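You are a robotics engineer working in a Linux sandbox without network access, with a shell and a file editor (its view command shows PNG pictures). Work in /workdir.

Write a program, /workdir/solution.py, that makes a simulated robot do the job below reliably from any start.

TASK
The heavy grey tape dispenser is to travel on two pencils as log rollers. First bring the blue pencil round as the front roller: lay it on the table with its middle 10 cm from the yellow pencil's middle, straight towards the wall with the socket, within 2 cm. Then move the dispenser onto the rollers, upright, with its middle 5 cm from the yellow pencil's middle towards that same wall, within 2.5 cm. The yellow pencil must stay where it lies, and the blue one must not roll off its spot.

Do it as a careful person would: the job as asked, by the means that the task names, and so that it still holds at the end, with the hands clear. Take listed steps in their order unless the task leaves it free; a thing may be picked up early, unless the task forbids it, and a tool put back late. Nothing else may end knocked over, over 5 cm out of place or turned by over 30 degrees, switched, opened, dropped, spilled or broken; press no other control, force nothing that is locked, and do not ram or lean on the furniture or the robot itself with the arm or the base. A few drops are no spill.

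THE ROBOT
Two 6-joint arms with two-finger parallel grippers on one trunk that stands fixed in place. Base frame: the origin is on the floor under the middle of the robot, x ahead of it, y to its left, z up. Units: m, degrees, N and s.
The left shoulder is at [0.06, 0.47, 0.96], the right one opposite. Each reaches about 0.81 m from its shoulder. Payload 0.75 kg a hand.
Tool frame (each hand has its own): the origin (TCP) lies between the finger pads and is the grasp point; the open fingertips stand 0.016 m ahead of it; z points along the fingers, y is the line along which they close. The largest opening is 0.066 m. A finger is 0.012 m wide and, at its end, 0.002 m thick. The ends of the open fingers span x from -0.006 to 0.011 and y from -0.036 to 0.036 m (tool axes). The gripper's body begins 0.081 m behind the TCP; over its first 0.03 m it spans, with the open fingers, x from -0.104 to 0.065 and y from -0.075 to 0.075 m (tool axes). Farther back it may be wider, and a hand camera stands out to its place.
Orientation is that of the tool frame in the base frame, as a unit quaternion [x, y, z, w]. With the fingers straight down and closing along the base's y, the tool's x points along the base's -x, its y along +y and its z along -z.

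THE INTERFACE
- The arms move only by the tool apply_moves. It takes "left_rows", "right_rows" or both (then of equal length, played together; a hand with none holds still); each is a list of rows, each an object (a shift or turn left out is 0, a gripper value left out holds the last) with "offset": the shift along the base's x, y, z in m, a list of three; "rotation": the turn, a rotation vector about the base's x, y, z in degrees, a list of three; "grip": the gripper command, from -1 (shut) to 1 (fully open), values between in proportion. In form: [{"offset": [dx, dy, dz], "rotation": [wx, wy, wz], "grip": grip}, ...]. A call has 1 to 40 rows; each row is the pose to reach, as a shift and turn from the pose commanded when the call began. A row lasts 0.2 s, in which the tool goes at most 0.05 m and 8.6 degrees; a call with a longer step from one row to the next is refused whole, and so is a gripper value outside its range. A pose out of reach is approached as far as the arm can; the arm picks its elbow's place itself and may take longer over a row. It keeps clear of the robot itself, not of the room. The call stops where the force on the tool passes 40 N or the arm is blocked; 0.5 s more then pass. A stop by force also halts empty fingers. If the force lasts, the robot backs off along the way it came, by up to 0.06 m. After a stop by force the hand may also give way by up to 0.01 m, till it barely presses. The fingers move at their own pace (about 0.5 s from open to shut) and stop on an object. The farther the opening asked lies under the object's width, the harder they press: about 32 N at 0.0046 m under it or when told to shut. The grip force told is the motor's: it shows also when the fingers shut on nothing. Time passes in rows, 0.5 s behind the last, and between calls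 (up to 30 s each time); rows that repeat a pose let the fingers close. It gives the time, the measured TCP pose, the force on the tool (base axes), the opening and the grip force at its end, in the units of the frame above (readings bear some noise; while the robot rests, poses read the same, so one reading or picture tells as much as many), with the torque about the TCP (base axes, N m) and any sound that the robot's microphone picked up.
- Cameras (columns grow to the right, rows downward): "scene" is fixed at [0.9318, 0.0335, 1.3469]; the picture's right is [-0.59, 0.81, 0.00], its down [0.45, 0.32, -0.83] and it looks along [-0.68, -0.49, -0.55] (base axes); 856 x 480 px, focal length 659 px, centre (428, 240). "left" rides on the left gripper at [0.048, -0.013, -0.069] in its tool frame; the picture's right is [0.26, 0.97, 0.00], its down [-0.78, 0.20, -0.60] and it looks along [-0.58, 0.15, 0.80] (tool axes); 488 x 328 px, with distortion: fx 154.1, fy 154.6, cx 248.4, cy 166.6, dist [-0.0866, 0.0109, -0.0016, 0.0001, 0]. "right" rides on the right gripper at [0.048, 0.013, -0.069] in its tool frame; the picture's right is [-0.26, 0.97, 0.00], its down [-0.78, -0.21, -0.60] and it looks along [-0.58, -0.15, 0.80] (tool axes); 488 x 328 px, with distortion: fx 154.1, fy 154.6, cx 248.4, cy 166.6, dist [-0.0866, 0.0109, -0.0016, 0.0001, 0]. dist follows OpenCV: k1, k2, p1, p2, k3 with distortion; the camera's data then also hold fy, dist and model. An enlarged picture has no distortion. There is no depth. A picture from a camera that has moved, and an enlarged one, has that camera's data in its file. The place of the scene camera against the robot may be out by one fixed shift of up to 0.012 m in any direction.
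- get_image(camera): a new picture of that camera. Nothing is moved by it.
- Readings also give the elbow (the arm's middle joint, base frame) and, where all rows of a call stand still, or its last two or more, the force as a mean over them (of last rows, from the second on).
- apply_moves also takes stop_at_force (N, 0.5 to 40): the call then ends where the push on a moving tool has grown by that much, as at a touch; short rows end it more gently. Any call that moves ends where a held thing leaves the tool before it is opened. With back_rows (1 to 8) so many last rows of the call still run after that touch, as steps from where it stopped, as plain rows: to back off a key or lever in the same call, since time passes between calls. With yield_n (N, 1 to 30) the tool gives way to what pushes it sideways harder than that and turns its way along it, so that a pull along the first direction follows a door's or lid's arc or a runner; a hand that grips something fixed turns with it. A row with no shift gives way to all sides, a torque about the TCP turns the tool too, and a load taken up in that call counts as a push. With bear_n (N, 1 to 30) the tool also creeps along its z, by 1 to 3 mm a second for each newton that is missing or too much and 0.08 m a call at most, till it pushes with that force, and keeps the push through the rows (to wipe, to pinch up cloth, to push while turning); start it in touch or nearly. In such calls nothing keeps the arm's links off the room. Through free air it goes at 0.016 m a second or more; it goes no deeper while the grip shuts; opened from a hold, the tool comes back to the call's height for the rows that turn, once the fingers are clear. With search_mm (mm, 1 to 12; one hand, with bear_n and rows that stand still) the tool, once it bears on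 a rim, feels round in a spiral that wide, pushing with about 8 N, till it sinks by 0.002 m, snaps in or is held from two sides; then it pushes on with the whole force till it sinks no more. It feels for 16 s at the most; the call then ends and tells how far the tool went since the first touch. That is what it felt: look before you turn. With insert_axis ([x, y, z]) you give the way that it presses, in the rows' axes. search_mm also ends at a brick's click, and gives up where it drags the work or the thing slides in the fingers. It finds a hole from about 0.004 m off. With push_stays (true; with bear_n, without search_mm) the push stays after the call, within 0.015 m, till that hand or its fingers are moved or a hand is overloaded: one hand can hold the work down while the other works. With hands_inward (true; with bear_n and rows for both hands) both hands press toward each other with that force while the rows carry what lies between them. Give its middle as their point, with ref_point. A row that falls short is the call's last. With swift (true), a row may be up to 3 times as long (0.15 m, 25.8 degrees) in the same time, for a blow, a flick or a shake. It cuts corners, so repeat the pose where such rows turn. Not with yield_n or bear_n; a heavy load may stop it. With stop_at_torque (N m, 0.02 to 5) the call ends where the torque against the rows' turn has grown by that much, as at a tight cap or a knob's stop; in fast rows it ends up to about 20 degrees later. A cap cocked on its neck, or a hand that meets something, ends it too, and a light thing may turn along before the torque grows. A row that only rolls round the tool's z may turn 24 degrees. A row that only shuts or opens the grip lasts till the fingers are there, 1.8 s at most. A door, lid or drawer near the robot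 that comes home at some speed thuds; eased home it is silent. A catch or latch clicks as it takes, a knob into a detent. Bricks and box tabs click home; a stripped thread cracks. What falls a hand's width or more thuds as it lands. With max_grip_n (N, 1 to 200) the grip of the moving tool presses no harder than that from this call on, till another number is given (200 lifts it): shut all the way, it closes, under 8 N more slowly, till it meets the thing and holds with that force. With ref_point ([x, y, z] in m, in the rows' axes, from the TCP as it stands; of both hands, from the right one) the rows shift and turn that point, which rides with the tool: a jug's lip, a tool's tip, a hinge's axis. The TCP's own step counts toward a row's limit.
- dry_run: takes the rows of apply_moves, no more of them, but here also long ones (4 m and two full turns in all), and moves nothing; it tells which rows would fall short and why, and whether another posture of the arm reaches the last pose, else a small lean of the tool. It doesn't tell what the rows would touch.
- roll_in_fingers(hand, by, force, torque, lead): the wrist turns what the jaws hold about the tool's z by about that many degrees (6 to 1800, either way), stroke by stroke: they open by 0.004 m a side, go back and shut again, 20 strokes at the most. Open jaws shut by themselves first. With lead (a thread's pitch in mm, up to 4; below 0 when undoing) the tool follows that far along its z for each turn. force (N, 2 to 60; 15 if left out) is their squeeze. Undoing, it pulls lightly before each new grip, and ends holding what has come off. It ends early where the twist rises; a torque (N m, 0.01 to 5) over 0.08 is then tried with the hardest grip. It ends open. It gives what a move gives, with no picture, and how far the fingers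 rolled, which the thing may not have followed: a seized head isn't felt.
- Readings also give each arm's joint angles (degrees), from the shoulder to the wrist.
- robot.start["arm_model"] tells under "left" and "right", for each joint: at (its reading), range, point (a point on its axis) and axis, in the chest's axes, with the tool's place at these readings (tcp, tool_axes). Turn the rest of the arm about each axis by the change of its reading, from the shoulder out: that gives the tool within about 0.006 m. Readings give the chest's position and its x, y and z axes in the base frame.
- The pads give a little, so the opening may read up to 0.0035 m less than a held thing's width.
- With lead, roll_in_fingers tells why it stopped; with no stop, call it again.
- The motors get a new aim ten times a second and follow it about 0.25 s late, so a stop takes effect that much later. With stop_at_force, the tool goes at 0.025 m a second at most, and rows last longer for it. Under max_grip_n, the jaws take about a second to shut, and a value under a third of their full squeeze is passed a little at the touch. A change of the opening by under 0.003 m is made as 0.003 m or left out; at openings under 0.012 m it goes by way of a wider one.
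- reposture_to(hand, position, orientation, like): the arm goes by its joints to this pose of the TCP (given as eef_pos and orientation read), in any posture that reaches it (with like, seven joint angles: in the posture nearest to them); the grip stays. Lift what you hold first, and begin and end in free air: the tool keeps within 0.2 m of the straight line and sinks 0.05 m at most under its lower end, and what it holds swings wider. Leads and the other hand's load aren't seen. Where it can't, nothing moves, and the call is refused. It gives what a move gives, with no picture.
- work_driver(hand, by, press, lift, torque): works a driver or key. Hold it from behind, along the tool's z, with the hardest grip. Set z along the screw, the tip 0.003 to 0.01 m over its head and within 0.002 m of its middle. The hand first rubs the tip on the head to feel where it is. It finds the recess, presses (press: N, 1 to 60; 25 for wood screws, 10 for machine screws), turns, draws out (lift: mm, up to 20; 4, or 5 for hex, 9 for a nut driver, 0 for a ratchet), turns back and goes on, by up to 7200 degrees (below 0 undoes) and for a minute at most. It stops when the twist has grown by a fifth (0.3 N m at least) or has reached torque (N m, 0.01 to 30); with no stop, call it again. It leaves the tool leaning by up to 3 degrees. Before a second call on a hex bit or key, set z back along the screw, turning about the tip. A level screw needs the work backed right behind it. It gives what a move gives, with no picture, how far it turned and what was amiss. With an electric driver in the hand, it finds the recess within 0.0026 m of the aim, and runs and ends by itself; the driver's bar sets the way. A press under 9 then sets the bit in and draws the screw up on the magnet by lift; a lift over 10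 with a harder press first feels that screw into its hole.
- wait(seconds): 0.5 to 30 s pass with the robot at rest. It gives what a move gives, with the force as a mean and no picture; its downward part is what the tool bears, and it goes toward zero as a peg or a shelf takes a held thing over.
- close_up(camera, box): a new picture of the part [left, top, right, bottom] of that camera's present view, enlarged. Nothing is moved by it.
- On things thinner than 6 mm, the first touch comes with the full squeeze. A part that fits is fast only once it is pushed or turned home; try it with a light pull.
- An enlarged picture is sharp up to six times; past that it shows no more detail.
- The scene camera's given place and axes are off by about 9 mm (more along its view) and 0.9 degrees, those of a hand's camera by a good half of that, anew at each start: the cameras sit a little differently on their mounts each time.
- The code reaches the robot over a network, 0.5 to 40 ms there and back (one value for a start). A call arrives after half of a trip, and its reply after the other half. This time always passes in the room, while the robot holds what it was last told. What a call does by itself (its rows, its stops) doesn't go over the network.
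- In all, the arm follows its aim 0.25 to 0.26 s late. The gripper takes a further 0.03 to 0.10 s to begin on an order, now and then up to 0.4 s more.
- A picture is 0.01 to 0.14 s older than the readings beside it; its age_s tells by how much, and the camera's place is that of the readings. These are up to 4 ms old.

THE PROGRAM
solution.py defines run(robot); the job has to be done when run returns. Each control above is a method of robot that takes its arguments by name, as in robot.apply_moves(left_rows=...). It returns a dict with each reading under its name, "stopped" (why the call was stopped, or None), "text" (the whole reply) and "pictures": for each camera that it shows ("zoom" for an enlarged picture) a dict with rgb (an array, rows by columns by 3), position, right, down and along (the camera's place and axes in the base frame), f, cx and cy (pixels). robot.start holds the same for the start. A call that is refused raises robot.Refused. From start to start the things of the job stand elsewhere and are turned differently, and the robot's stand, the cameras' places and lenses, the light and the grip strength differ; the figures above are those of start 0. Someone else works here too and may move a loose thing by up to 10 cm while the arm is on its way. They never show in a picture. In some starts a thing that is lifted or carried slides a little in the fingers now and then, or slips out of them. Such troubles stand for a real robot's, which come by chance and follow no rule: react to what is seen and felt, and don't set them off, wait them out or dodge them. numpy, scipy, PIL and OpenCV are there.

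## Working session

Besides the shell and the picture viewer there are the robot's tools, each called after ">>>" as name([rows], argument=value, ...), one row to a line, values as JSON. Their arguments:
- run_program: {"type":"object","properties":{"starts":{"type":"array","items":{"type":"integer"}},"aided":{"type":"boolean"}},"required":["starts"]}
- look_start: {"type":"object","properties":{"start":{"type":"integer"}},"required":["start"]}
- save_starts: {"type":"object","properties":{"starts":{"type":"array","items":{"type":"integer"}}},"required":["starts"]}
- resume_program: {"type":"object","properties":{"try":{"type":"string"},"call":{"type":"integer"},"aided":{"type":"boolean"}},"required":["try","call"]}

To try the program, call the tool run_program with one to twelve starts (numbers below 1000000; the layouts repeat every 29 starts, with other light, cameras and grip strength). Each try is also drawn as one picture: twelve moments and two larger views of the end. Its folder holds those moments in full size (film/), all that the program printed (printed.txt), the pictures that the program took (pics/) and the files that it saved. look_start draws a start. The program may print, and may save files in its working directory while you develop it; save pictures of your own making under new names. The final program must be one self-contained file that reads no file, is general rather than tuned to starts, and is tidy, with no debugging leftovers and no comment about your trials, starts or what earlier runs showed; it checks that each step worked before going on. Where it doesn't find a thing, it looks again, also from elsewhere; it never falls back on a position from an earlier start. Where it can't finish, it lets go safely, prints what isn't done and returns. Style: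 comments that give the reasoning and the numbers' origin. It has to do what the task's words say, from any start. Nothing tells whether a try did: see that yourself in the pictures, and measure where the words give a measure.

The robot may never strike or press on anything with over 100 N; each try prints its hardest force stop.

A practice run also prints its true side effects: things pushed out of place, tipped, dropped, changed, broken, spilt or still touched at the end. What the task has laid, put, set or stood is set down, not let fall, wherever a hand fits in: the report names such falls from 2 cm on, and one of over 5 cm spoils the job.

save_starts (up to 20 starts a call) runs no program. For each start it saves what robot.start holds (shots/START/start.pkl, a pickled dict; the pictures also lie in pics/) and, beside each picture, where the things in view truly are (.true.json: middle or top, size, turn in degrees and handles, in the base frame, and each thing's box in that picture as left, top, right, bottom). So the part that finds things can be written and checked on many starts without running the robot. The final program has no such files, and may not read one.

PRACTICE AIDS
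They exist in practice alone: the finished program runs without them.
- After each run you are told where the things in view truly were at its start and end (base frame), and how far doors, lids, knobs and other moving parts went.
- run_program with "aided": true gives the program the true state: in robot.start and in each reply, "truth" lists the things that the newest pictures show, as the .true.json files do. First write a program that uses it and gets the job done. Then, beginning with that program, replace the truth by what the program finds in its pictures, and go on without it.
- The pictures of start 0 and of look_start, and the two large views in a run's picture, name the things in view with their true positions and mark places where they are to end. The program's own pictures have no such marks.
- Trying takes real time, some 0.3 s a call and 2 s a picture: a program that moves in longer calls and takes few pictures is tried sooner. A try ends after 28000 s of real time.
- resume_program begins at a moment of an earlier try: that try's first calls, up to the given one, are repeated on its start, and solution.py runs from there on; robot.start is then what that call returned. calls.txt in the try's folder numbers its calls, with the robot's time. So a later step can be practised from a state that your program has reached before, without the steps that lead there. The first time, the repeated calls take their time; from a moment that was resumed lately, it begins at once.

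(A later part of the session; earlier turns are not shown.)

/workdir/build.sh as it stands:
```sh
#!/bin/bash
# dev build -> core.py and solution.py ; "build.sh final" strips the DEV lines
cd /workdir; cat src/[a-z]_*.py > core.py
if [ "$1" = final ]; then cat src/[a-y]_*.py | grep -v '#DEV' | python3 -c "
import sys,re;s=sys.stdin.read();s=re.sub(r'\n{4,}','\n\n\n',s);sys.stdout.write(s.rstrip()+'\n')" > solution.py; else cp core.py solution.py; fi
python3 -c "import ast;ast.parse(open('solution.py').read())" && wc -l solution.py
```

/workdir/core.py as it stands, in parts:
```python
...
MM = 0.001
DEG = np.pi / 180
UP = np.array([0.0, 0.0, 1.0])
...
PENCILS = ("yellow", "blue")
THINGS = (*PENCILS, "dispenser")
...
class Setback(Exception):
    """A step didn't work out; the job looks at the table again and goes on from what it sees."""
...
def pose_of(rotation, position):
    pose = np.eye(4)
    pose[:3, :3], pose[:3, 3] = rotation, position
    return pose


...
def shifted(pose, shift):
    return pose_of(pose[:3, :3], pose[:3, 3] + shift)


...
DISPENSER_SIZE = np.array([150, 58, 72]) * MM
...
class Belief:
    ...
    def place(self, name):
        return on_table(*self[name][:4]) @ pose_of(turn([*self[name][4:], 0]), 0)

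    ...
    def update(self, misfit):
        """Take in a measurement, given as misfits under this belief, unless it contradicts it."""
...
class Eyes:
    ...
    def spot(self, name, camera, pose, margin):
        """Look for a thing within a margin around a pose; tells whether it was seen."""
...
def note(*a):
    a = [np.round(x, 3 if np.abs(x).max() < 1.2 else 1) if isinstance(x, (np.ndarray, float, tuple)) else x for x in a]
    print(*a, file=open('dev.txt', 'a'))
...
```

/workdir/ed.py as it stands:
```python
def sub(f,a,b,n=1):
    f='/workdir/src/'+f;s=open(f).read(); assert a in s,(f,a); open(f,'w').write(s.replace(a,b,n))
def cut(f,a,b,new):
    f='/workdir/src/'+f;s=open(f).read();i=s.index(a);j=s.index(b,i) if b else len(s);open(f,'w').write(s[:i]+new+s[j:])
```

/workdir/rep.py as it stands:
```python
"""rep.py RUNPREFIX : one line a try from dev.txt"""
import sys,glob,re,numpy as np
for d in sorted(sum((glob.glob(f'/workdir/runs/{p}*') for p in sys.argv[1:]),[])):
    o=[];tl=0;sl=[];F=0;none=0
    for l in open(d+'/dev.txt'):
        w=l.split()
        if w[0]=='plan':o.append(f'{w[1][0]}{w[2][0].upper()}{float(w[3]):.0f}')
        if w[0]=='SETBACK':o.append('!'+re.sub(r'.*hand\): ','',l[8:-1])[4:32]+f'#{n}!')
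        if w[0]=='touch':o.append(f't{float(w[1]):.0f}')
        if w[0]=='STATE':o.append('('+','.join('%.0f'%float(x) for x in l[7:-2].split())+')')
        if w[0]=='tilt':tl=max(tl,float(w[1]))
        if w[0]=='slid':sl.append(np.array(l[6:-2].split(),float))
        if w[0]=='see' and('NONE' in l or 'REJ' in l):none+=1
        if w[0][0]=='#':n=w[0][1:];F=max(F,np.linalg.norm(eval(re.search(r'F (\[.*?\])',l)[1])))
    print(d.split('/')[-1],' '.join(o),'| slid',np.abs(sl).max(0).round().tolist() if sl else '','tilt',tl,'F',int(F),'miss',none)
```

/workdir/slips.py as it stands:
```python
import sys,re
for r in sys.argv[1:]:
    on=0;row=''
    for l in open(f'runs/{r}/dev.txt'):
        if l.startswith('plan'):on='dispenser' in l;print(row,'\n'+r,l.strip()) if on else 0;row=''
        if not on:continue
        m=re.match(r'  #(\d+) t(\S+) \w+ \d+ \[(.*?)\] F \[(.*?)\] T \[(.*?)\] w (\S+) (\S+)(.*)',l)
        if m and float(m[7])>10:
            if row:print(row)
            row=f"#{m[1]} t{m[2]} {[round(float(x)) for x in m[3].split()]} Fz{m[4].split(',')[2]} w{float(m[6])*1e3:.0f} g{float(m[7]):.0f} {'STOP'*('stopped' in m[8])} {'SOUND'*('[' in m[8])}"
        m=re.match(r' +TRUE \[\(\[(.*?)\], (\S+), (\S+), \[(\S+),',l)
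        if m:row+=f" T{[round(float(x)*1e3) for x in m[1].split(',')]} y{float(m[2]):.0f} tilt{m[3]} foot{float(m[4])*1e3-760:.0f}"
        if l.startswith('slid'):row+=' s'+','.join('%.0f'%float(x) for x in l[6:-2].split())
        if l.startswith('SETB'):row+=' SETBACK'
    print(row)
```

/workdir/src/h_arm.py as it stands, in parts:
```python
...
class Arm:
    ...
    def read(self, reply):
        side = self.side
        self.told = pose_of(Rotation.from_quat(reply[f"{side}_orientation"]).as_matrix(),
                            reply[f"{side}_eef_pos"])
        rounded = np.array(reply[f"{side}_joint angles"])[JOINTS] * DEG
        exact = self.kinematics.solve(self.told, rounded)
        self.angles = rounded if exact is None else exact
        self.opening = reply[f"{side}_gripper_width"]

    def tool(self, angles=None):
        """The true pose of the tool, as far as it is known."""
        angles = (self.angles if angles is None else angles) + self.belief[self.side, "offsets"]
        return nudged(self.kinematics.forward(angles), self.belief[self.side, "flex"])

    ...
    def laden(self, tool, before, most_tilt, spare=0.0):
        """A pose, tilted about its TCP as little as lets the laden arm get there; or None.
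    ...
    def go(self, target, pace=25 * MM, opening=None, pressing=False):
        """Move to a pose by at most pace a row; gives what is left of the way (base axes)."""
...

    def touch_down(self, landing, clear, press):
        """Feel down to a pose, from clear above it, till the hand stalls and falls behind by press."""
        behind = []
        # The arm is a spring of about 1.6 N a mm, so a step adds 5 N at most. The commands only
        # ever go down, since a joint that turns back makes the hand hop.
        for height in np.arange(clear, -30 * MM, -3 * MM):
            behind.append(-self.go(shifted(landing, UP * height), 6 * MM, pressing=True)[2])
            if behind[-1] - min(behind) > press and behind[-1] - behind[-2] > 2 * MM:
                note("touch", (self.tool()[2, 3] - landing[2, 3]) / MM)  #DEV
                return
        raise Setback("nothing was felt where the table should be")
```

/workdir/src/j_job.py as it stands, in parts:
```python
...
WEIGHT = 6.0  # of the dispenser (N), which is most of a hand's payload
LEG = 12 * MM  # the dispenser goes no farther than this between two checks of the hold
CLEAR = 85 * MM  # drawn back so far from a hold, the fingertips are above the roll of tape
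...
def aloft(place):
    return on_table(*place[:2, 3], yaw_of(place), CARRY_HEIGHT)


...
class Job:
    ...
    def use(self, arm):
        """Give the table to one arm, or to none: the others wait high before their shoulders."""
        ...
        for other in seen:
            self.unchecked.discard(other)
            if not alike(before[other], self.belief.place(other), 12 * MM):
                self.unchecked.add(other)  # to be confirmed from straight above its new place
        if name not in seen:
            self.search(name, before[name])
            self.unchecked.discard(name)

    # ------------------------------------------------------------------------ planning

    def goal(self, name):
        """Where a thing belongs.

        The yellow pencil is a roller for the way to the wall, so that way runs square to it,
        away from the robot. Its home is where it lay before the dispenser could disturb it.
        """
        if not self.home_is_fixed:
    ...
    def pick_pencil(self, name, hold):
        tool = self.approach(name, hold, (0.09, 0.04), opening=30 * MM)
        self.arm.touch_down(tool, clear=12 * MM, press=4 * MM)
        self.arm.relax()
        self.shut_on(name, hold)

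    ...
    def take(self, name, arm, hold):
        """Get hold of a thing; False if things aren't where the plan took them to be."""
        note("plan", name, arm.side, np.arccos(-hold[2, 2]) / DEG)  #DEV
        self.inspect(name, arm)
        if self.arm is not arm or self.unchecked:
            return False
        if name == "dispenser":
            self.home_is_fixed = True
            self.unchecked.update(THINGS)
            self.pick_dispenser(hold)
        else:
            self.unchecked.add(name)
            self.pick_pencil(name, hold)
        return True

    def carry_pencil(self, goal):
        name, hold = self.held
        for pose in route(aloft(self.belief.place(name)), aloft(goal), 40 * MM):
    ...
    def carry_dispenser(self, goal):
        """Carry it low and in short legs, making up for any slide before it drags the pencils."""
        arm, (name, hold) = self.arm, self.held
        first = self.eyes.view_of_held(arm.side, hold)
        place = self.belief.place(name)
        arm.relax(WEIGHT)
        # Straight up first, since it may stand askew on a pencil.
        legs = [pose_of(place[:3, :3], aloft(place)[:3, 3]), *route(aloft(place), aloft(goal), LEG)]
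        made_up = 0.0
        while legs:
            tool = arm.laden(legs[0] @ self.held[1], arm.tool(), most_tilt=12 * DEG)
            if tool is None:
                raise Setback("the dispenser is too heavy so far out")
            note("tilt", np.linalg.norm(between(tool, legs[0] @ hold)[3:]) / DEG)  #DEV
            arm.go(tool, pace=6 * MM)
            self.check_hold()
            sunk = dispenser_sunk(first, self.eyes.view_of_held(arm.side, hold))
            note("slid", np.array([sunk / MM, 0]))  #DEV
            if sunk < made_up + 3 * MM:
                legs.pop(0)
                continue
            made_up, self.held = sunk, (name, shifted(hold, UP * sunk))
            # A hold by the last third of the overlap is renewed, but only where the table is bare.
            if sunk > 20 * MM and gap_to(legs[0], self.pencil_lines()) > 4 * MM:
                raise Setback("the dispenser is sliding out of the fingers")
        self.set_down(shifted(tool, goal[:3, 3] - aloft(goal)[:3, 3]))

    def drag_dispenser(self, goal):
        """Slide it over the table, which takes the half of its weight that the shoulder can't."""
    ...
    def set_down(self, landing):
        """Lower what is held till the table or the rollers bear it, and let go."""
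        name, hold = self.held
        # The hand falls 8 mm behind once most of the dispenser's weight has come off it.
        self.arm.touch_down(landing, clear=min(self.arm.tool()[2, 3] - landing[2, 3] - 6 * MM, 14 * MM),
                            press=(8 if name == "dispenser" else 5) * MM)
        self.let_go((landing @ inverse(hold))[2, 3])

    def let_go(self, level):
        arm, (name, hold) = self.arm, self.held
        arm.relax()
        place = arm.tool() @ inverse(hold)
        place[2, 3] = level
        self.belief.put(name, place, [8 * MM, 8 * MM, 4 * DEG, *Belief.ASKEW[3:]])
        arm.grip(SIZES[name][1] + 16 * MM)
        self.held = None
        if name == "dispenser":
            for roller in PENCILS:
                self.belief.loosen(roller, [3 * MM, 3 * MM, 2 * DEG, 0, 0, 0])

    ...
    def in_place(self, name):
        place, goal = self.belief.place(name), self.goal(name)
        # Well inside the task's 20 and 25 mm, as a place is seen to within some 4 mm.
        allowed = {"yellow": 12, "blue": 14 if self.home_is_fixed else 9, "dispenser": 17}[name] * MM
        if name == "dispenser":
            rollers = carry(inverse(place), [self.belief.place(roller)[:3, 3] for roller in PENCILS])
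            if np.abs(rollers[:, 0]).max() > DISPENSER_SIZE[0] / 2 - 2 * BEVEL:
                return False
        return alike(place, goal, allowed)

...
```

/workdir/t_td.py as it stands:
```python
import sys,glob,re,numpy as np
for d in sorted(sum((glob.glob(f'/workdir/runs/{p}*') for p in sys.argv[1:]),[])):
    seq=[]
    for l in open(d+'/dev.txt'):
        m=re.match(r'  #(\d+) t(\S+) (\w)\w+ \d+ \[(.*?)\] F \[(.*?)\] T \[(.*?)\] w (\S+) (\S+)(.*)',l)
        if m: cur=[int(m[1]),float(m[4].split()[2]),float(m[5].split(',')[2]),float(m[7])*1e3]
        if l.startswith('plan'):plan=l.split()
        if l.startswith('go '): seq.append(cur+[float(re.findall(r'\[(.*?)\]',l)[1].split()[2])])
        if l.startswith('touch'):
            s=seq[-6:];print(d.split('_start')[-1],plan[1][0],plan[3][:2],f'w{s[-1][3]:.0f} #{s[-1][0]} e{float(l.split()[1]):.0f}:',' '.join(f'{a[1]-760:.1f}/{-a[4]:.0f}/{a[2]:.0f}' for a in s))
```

```bash
cd /workdir; python3 rep.py 016; python3 slips.py 016_start15 016_start5 | cut -c1-120
```

```text
016_start10 (0,165,228) bR4 t2 t4 (0,3,228) dL28 !dispenser has been moved#82! (0,4,295) dL28 !held thing left the tool; th#115! (0,4,293) dL28 t1 (1,4,3) | slid [0.0, 0.0] tilt 1.4 F 34 miss 22
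016_start11 (0,138,140) bR0 t4 t4 (0,1,140) dL4 !dispenser has been moved#71! (0,1,219) dL8 t-0 (1,2,2) | slid [0.0, 0.0] tilt 0 F 34 miss 10
016_start12 (0,87,136) bR16 t1 t1 (0,4,137) dL0 t0 (1,4,2) | slid [0.0, 0.0] tilt 0 F 31 miss 9
016_start13 (0,172,127) bR16 t2 t2 (0,4,127) dL0 !dispenser is no longer under#69! (0,5,214) dL0 t-0 (1,4,3) | slid [0.0, 0.0] tilt 0 F 30 miss 11
016_start15 (0,187,162) bR8 t3 t4 (0,2,162) dL0 t-1 (2,3,11) | slid [30.0, 0.0] tilt 1.6 F 33 miss 2
016_start16 (0,154,130) bR8 t3 t4 (0,11,130) bR8 t2 t13 (0,3,130) dL4 !dispenser has been moved#111! (0,2,223) dL4 t-1 (1,3,5) | slid [0.0, 0.0] tilt 0 F 33 miss 21
016_start22 (0,160,135) bR12 t2 t3 (0,3,135) dL0 t-1 (1,3,1) | slid [0.0, 0.0] tilt 0 F 34 miss 2
016_start5 (0,100,232) bR8 t3 t2 (0,2,233) dL28 !held thing left the tool; th#118! (4,3,119) dL28 !dispenser is too heavy so fa#173! t12 (6,4,2) | slid [14.0, 0.0] tilt 1.7 F 32 miss 13
016_start6 (0,205,218) bR8 t2 t2 (0,5,218) dL0 t0 (0,4,2) | slid [0.0, 0.0] tilt 0 F 39 miss 4
016_start8 (0,186,135) bR0 t-1 t-2 (0,1,135) dL0 t-0 (0,1,3) | slid [4.0, 0.0] tilt 0.72 F 32 miss 4
 
016_start15 plan dispenser left 0.0
#73 t82.6 [338, 164, 783] Fz 8.3 w58 g25   T[338, 159, 796] y0 tilt0 foot0
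#75 t83.6 [338, 164, 782] Fz -7.0 w58 g25  
#76 t85.5 [343, 164, 812] Fz -16.1 w58 g25   T[343, 159, 826] y0 tilt0 foot29 s0,0
#78 t86.5 [341, 165, 815] Fz -11.5 w58 g26   T[341, 160, 829] y0 tilt1 foot32 s0,0
#80 t87.7 [340, 153, 816] Fz -4.2 w58 g25   T[340, 148, 830] y0 tilt1 foot33 s0,0
#82 t88.9 [346, 144, 813] Fz -3.6 w58 g25   T[346, 139, 826] y-1 tilt1 foot30 s0,0
#84 t90.2 [346, 130, 812] Fz -3.3 w58 g25   T[346, 125, 825] y0 tilt0 foot29 s0,0
#86 t91.4 [351, 122, 814] Fz -4.4 w58 g25   T[350, 116, 827] y0 tilt1 foot30 s0,0
#88 t92.8 [351, 107, 813] Fz -4.0 w58 g25   T[351, 102, 826] y0 tilt0 foot30 s0,0
#90 t94.0 [354, 98, 812] Fz -4.9 w58 g25   T[354, 93, 826] y0 tilt1 foot29 s0,0
#92 t95.4 [356, 85, 813] Fz -4.9 w58 g25   T[356, 80, 827] y0 tilt0 foot30 s0,0
#94 t96.5 [361, 77, 812] Fz -3.5 w58 g25   T[360, 71, 825] y-1 tilt1 foot28 s0,0
#96 t97.9 [360, 62, 813] Fz -3.7 w58 g26   T[359, 56, 826] y0 tilt0 foot30 s0,0
#98 t99.1 [363, 54, 813] Fz -4.7 w58 g26   T[362, 48, 826] y0 tilt1 foot29 s0,0
#100 t100.5 [365, 41, 813] Fz -4.4 w58 g25   T[364, 35, 826] y0 tilt0 foot30 s0,0
#102 t101.7 [371, 30, 813] Fz -4.3 w58 g25   T[369, 25, 826] y0 tilt1 foot29 s0,0
#104 t103.1 [371, 18, 812] Fz -3.7 w58 g25   T[369, 12, 825] y0 tilt0 foot28 s0,0
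#106 t104.8 [374, 6, 819] Fz -1.5 w58 g25   T[372, 1, 803] y1 tilt0 foot7 s30,0
#108 t106.6 [370, 6, 837] Fz -6.3 w58 g25   T[367, 1, 822] y1 tilt3 foot22 s28,0
#110 t107.7 [375, 8, 829] Fz -4.6 w58 g25  
#111 t108.8 [376, 9, 828] Fz -5.4 w58 g25  
#112 t109.7 [376, 8, 825] Fz -4.7 w58 g25  
#113 t110.6 [376, 8, 823] Fz -0.8 w58 g25  
#114 t111.6 [376, 9, 821] Fz -2.3 w58 g25  
#115 t112.5 [377, 8, 820] Fz 3.5 w58 g26  
#116 t113.4 [377, 8, 820] Fz 7.6 w58 g25  
#117 t114.4 [377, 8, 820] Fz -3.5 w58 g25  
 
016_start5 plan dispenser left 28.0
#93 t94.8 [343, 162, 788] Fz 9.4 w58 g22   T[349, 167, 796] y0 tilt0 foot0
#95 t95.8 [343, 162, 788] Fz -7.3 w58 g22  
#96 t97.5 [343, 162, 815] Fz -17.8 w58 g22   T[349, 166, 823] y0 tilt0 foot27 s0,0
#98 t98.5 [344, 164, 819] Fz -16.0 w58 g22   T[350, 168, 827] y0 tilt0 foot30 s0,0
#100 t99.7 [347, 153, 822] Fz 0.9 w58 g22   T[353, 157, 830] y0 tilt1 foot33 s0,0
#102 t101.1 [351, 140, 818] Fz -1.3 w58 g22   T[357, 144, 826] y0 tilt1 foot29 s0,0
#104 t102.3 [355, 131, 818] Fz -2.8 w58 g21   T[361, 135, 826] y0 tilt0 foot30 s0,0
#106 t103.5 [359, 120, 818] Fz -1.7 w58 g22   T[365, 124, 825] y0 tilt0 foot29 s0,0
#108 t104.7 [363, 110, 817] Fz -2.8 w58 g22   T[369, 114, 825] y0 tilt0 foot29 s0,0
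#110 t105.9 [366, 99, 818] Fz -1.5 w58 g22   T[373, 102, 826] y0 tilt0 foot30 s0,0
#112 t107.1 [372, 88, 818] Fz -2.5 w58 g22   T[378, 92, 825] y0 tilt0 foot29 s0,0
#114 t108.3 [374, 78, 816] Fz -2.6 w58 g22   T[381, 81, 824] y0 tilt0 foot28 s0,0
#116 t109.7 [379, 66, 818] Fz -2.5 w58 g22   T[385, 70, 826] y-1 tilt0 foot29 s0,0
#118 t111.4 [385, 55, 824] Fz 1.2 w19 g22 STOP  SETBACK
#119 t112.3 [385, 55, 824] Fz 0.5 w19 g22   
016_start5 plan dispenser left 28.0
#144 t140.9 [384, 55, 790] Fz 6.6 w58 g22   T[388, 58, 796] y0 tilt0 foot0
#146 t141.9 [384, 55, 790] Fz -7.2 w58 g22  
#147 t143.6 [380, 55, 813] Fz -17.4 w58 g22   T[384, 58, 819] y0 tilt1 foot22 s0,0
#149 t144.6 [382, 56, 817] Fz -15.2 w58 g22   T[386, 60, 822] y0 tilt1 foot26 s0,0
#151 t145.8 [384, 44, 827] Fz -2.8 w58 g22   T[388, 48, 829] y1 tilt1 foot32 s4,0
#153 t146.8 [385, 45, 822] Fz -1.9 w58 g21   T[389, 49, 824] y0 tilt1 foot28 s4,0
#155 t148.0 [389, 34, 820] Fz -2.0 w58 g22   T[393, 37, 822] y0 tilt1 foot26 s4,0
#157 t149.2 [393, 24, 820] Fz -2.7 w58 g22   T[397, 27, 822] y0 tilt0 foot26 s4,0
#159 t150.3 [396, 13, 821] Fz -2.8 w58 g22   T[400, 16, 823] y0 tilt0 foot27 s4,0
#161 t151.7 [402, 1, 821] Fz -2.4 w58 g22   T[406, 4, 823] y0 tilt0 foot27 s4,0
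#163 t153.0 [405, -9, 821] Fz -1.8 w58 g22   T[409, -6, 823] y0 tilt1 foot27 s4,0
#165 t154.2 [408, -19, 820] Fz -1.9 w58 g22   T[413, -16, 817] y0 tilt1 foot20 s8,0
#167 t155.4 [409, -20, 824] Fz -3.2 w58 g22   T[413, -18, 821] y-1 tilt0 foot25 s8,0
#169 t156.6 [414, -31, 827] Fz -3.3 w58 g22   T[418, -28, 824] y-1 tilt0 foot27 s8,0
#171 t157.8 [416, -42, 825] Fz -2.7 w58 g22   T[421, -39, 822] y-1 tilt1 foot25 s8,0
#173 t159.0 [419, -52, 824] Fz -2.7 w58 g22   T[424, -50, 813] y-1 tilt2 foot16 s14,0 SETBACK
#175 t160.2 [420, -52, 818] Fz 0.1 w58 g22  
#176 t161.1 [422, -51, 815] Fz 1.5 w58 g22  
#177 t162.0 [422, -51, 814] Fz 1.4 w58 g22  
#178 t163.0 [422, -51, 814] Fz 2.9 w58 g22  
#179 t163.9 [422, -51, 814] Fz 5.1 w58 g22  
#180 t164.8 [423, -52, 814] Fz 6.7 w58 g22  
#181 t165.7 [423, -52, 814] Fz -0.7 w58 g22  
```

```bash
cd /workdir && python3 t_td.py 016 | grep -v ' w[23]. ' | cut -c1-120; awk '/^plan blue/{n++} n>=1' runs/016_start16/dev.txt | awk '/  #3[6-9] |  #4/{on=1} /  #92 /{exit} on' | sed 's/ T \[[^]]*\]//' | grep -v '^tips' | cut -c1-150 | awk '/^go/{sub(/.*left/,"");printf " left%s",$0;next}{printf "\n%s",$0}' | tr -s ' '
```

```text
10 b 4. w6 #59 e4: 45.3/-0/1 25.6/-4/4 22.6/-4/4 22.4/-1/5 19.8/-1/5 18.9/2/7
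10 d 28 w58 #211 e1: 42.8/2/0 40.3/2/-2 38.1/3/0 37.9/6/2 37.2/8/3 36.9/11/5
11 b 0. w6 #48 e4: 25.3/2/4 21.7/2/4 19.2/2/5 15.9/2/8 15.7/5/12 15.7/8/13
11 d 8. w58 #155 e-0: 37.9/1/0 34.7/0/-0 32.3/1/0 31.9/4/3 32.0/7/8 32.0/10/9
12 b 16 w5 #45 e1: 33.3/0/4 30.4/0/4 26.6/-0/5 23.5/-0/5 23.5/2/8 23.4/5/10
12 d 0. w58 #119 e0: 37.8/2/-0 32.8/0/-0 31.1/2/0 30.9/4/1 30.9/7/5 30.9/10/9
13 b 16 w6 #46 e2: 27.3/1/5 22.7/-0/3 19.3/-1/4 17.1/0/6 17.2/3/8 17.2/6/11
13 d 0. w58 #155 e-0: 36.7/1/-0 33.9/1/-0 30.8/1/1 30.9/4/4 30.7/7/8 30.4/10/13
15 b 8. w6 #42 e4: 27.7/-1/4 23.6/-2/3 20.6/-2/4 19.6/-0/5 18.9/2/6 18.4/5/11
15 d 0. w58 #116 e-1: 67.7/-1/-5 65.4/0/-5 63.4/1/-1 60.9/2/-2 59.7/3/4 59.5/6/8
16 b 8. w6 #49 e4: 25.9/-3/3 23.1/-2/5 20.1/-2/5 18.5/-1/5 18.3/2/8 18.2/5/11
16 b 8. w6 #89 e13: 34.1/-12/-8 45.7/-0/-8 30.7/1/1 29.9/3/2 28.9/5/3 28.7/8/3
16 d 4. w58 #190 e-1: 36.8/1/2 34.3/1/-0 32.0/2/-0 30.1/3/1 30.1/6/7 30.0/9/9
22 b 12 w6 #42 e3: 31.1/1/5 29.1/2/6 24.7/0/5 22.3/1/8 22.1/4/12 22.2/7/12
22 d 0. w58 #114 e-1: 39.3/1/-0 37.6/2/0 35.0/3/-0 32.4/3/1 32.5/6/4 32.4/9/9
5 b 8. w6 #61 e2: 25.9/2/5 22.8/1/4 19.6/1/6 16.6/1/5 15.9/4/8 15.7/6/13
5 d 28 w58 #180 e12: 58.1/3/0 55.3/3/2 54.5/5/1 54.3/8/3 54.1/10/5 54.1/14/7
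6 b 8. w6 #50 e2: 26.3/1/4 23.6/2/5 20.7/2/5 16.2/0/6 16.0/3/8 16.0/6/9
6 d 0. w58 #134 e0: 38.4/3/2 35.0/2/0 32.6/3/-1 30.8/4/2 30.7/7/6 30.8/10/9
8 b 0. w5 #46 e-2: 26.4/0/5 23.5/0/4 20.0/-0/5 17.0/-0/5 16.7/2/7 16.6/5/11
8 d 0. w58 #119 e-0: 39.9/1/-0 36.4/1/-2 34.6/2/-0 34.0/4/2 33.6/7/6 33.6/10/8

 #36 t32.2 right 2 [ 430.6 -158.4 778.3] F [0.0, -0.9, 13.5] w 0.029 0.1 left [-0.5 -3.1 -6.4]
touch 3.4
 #37 t33.1 right 2 [ 430.5 -158.3 778.6] F [7.7, 5.5, 5.5] w 0.03 0.1 
 #38 t34.7 right 4 [ 430.4 -158.3 778.4] F [6.7, 3.1, 3.4] w 0.006 32.7 
 #39 t36.0 right 4 [ 430.4 -161.8 800. ] F [-0.4, -0.4, -9.4] w 0.006 32.9 left [-0.1 0.3 4.9]
 #40 t37.6 right 5 [ 431.4 -122.3 808.3] F [-13.4, -12.1, 1.8] w 0.006 32.9 left [ 1.6 -0.6 -3.4]
 #41 t39.1 right 5 [437.6 -84.7 804.3] F [-14.0, -15.2, 2.3] w 0.006 32.6 left [-1.8 0.4 0.4]
 #42 t40.7 right 5 [438.4 -45.6 802.9] F [-15.1, -17.4, 2.3] w 0.006 33.2 left [ 0.1 -0.1 1.8]
 #43 t42.2 right 5 [441.5 -7.9 803.5] F [-18.6, -21.5, 0.4] w 0.006 32.9 left [-0.221 0.912 1.067]
 #44 t43.7 right 4 [438.8 -6.9 785.9] F [-16.1, -17.9, 2.8] w 0.006 33.4 left [ 2.4 -0.2 2.7]
 #45 t44.6 right 2 [437.9 -7.5 783.1] F [-10.3, -12.4, 4.7] w 0.006 32.6 left [3.3 0.4 2.4]
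 #46 t45.6 right 2 [438.3 -7.2 780.1] F [-11.9, -13.9, 4.7] w 0.006 33.0 left [2.9 0.1 2.5]
 #47 t46.5 right 2 [438.5 -6.5 778.5] F [5.9, 6.5, 5.1] w 0.006 33.1 left [ 2.7 -0.6 1.1]
 #48 t47.5 right 2 [438.5 -6.5 778.3] F [-6.6, -6.7, 8.0] w 0.006 32.8 left [ 2.7 -0.6 -1.7]
 #49 t48.4 right 2 [438.7 -6.4 778.2] F [2.6, 2.1, 11.2] w 0.006 33.1 left [ 2.5 -0.7 -4.6]
touch 3.6
 #50 t49.4 right 2 [437.8 -6.5 778.4] F [-15.1, -18.5, 2.0] w 0.006 33.1 
 #51 t50.9 right 4 [436.6 -5.4 779.7] F [-17.4, -18.5, 2.2] w 0.023 0.0 
 #52 t52.3 right 4 [436.2 -9.6 782.1] F [14.5, 18.5, -7.9] w 0.023 0.1 left [ 0.4 2.1 12.4]
 #53 t54.0 right 6 [437. -11.3 817.8] F [10.9, 13.4, -5.7] w 0.023 0.1 left [-0.2 0.4 1.5]
 #54 t55.4 right 4 [439.4 -13.4 859.8] F [-0.3, 1.1, -8.7] w 0.023 0.1 left [-2.5 -3. -0.9]
 #55 t56.8 right 4 [440.9 -22.2 923.2] F [-1.3, -0.9, -8.1] w 0.023 0.1 left [-3.7 -2.4 -4.9]
 #56 t57.9 right 3 [420.6 -26.9 954.5] F [21.3, 25.0, 3.2] w 0.066 0.1 left [ 0.1 -0.9 1.5]
see #58 yellow right 0.03 whole [338.7 -12.6 -90.4 0. -0. 0. ] [2.1 2. 4. ] err [8.7, 7.4, -0.4]
see #59 blue right 0.03 whole [444.1 -14.6 -90.1 -0.4 -0. -0.1] [1.8 1.7 4. ] err [5.1, 11.4, -1.1]
see #60 dispenser right 0.03 NONE err 
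see #61 dispenser right 0.12 NONE err 
STATE [ 0. 11.2 130. ]
try blue right 8
plan blue right 8.0
 #62 t61.4 right 2 [425.9 -31.1 958.6] F [20.5, 25.1, 5.3] w 0.066 0.1 left [ 1.3 -1. -0.3]
see #64 yellow right 0.03 part [334.6 -8.7 -90.3 0. -0. 0.1] [0.3 0.2 3. ] err [4.6, 11.3, -0.3]
see #65 blue right 0.03 part [444. -15. -90.1 -0.6 -0. -0.1] [0.1 0.1 3. ] err [5.0, 11.0, -1.1]
see #66 dispenser right 0.03 NONE err 
see #67 dispenser right 0.12 NONE err 
 #68 t65.9 right 8 [442.8 -26.1 874.6] F [-16.2, -17.4, -0.5] w 0.03 0.0 left [ 2.7 2.6 -8.6]
see #70 blue right 0.03 part [442.5 -15.5 -90.1 -0.9 -0. -0.4] [0.9 0.9 3. ] err [3.5, 10.5, -1.1]
 #71 t67.7 right 5 [442.6 -18.1 816.8] F [-16.3, -20.3, 2.9] w 0.03 0.0 left [ 0.7 1.8 -0.4]
see #73 blue right 0.03 NONE err 
see #74 blue right 0.12 NONE err 
see #75 blue scene 0.03 part [442.8 -15.1 -89.9 1. -0. -0. ] [2.1 1.9 3. ] err [3.8, 10.9, -0.9]
 #76 t69.7 right 6 [441. -10.6 788.7] F [-9.6, -10.3, 4.7] w 0.03 0.0 left [ 2.4 -1.2 0.4]
 #77 t70.7 right 2 [442. -9.2 787.9] F [3.3, 3.6, 4.8] w 0.03 0.0 left [ 1.4 -2.6 -1.7]
 #78 t71.6 right 2 [440.8 -10.2 783.1] F [-3.6, -4.3, 5.1] w 0.03 0.1 left [ 2.6 -1.7 0.1]
 #79 t72.6 right 2 [440.3 -10.7 778.7] F [-6.6, -6.6, 5.5] w 0.03 0.2 left [ 3.1 -1.2 1.4]
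 #80 t73.5 right 2 [440.4 -10.7 778.7] F [-5.9, -8.2, 8.0] w 0.03 0.2 left [ 3. -1.2 -1.6]
 #81 t74.5 right 2 [440.7 -10.6 778.6] F [0.6, -0.8, 12.1] w 0.029 0.2 left [ 2.7 -1.3 -4.5]
touch 1.5
 #82 t75.4 right 2 [440.5 -10.6 778.8] F [1.3, 1.4, 4.6] w 0.03 0.0 
 #83 t77.0 right 4 [440.2 -10.3 778.7] F [8.8, 8.0, 3.7] w 0.006 33.0 
 #84 t78.3 right 4 [443.3 -14.4 794.1] F [1.2, 2.3, -8.3] w 0.006 33.2 left [ 0.2 2.6 12. ]
 #85 t79.5 right 3 [434.5 -5.4 805.7] F [6.2, 7.4, -8.1] w 0.006 32.9 left [-0.36 -0.385 0.438]
 #86 t80.8 right 4 [430.5 -6.6 790.7] F [9.4, 11.5, 0.9] w 0.006 32.8 left [ 3.6 0.7 -0.6]
 #87 t81.8 right 2 [431.1 -5.8 789.9] F [7.2, 9.8, 2.4] w 0.006 33.1 left [ 3. -0.1 -2.8]
 #88 t82.7 right 2 [431.2 -5.7 788.9] F [3.7, 4.7, 2.6] w 0.006 33.1 left [ 2.9 -0.2 -4.8]
 #89 t83.7 right 2 [431.6 -5.4 788.7] F [2.3, 3.5, 2.8] w 0.006 33.0 left [ 2.5 -0.5 -7.6]
touch 12.6
 #90 t84.6 right 2 [429.4 -7.1 785.6] F [14.5, 17.4, -2.5] w 0.006 33.1 
 #91 t86.2 right 4 [429.3 -7.2 785.6] F [12.4, 14.6, -3.1] w 0.024 0.0 
```

```bash
cd /workdir && python3 - <<'E'
from ed import *
cut('h_arm.py','    def touch_down',None,'''    def touch_down(self, landing, clear):
        """Feel down to a pose, from clear above it, till the hand stalls against something."""
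        behind = []
        # The arm is a spring of about 1.6 N a mm, so a step adds 5 N at most. The commands only
        # ever go down, since a joint that turns back makes the hand hop.
        for height in np.arange(clear, -36 * MM, -3 * MM):
            behind.append(-self.go(shifted(landing, UP * height), 6 * MM, pressing=True)[2])
            # A joint that sticks stalls the hand too, but for less way, and reads as 6 N at most.
            enough = (4 if self.force[2] > 7.5 else 13) * MM
            if behind[-1] - min(behind) > enough and behind[-1] - behind[-2] > 2 * MM:
                note("touch", (self.tool()[2, 3] - landing[2, 3]) / MM)  #DEV
                return
        raise Setback("nothing was felt where the table should be")


''')
sub('h_arm.py','''        self.opening = reply[f"{side}_gripper_width"]
''','''        self.opening, self.force = reply[f"{side}_gripper_width"], reply[f"{side}_ft_force"]
''')
sub('j_job.py',', clear=12 * MM, press=4 * MM)',', clear=12 * MM)')
cut('j_job.py','        # The hand falls 8 mm behind','        self.let_go((landing','''        height = self.arm.tool()[2, 3] - landing[2, 3]
        self.arm.touch_down(landing, clear=min(height - 6 * MM, 14 * MM))
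''')
cut('j_job.py','            tool = arm.laden(legs[0]','            note("tilt"','''            tool = self.bearable(legs[0] @ self.held[1])
''')
sub('j_job.py','''        self.set_down(shifted(tool, goal[:3, 3] - aloft(goal)[:3, 3]))

''','''        self.set_down(pose_of(tool[:3, :3], (goal @ self.held[1])[:3, 3]))

    def bearable(self, tool):
        """A pose near this one that the laden arm gets to. No part comes over 16 mm lower."""
        for short in np.arange(0, 17, 4) * MM:
            most_tilt = (16 * MM - short) / (DISPENSER_SIZE[0] / 2)
            pose = self.arm.laden(shifted(tool, -UP * short), self.arm.tool(), most_tilt)
            if pose is not None:
                return pose
        raise Setback("the dispenser is too heavy so far out")

''')
sub('j_job.py','LEG = 12 * MM','LEG = 10 * MM')
sub('j_job.py','[3 * MM, 3 * MM, 2 * DEG, 0, 0, 0]','[5 * MM, 5 * MM, 2 * DEG, 0, 0, 0]')
sub('j_job.py','{"yellow": 12,','{"yellow": 10,')
sub('j_job.py','''        else:
            return True
        return False
''','''        elif self.arm:
            self.review()
        else:
            return True
        return False
''')
sub('j_job.py','''    # ------------------------------------------------------------------------ planning''','''    def review(self):
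        """Look at the pencils with the hands clear. Only a fixed camera tells a small shift of all."""
        self.use(None)
        for name in PENCILS:
            self.eyes.spot(name, "scene", self.belief.place(name), 0.03)
        self.unchecked.update(name for name in THINGS if not self.in_place(name))

    # ------------------------------------------------------------------------ planning''')
E
./build.sh; (python3 mock.py 23 &  python3 mock.py 5 slip:dispenser:0.22:0.014 & wait) 2>&1 | cut -c1-200
```

```text
1445 solution.py
Done: the dispenser stands on both pencils.
calls 147 t 115.3 off [0.3, 1.5, 3.6]
MOCK end ['23'] [0.0, 1.5, 1.4]
MOCK fall dispenser 0.023
MOCK ['slip', 'dispenser', '0.22', '0.014']
Setback: the left arm stopped: the held thing left the tool
Done: the dispenser stands on both pencils.
calls 564 t 437.5 off [3.5, 3.0, 1.5]
MOCK end ['5', 'slip:dispenser:0.22:0.014'] [2.5, 2.4, 1.7]
```

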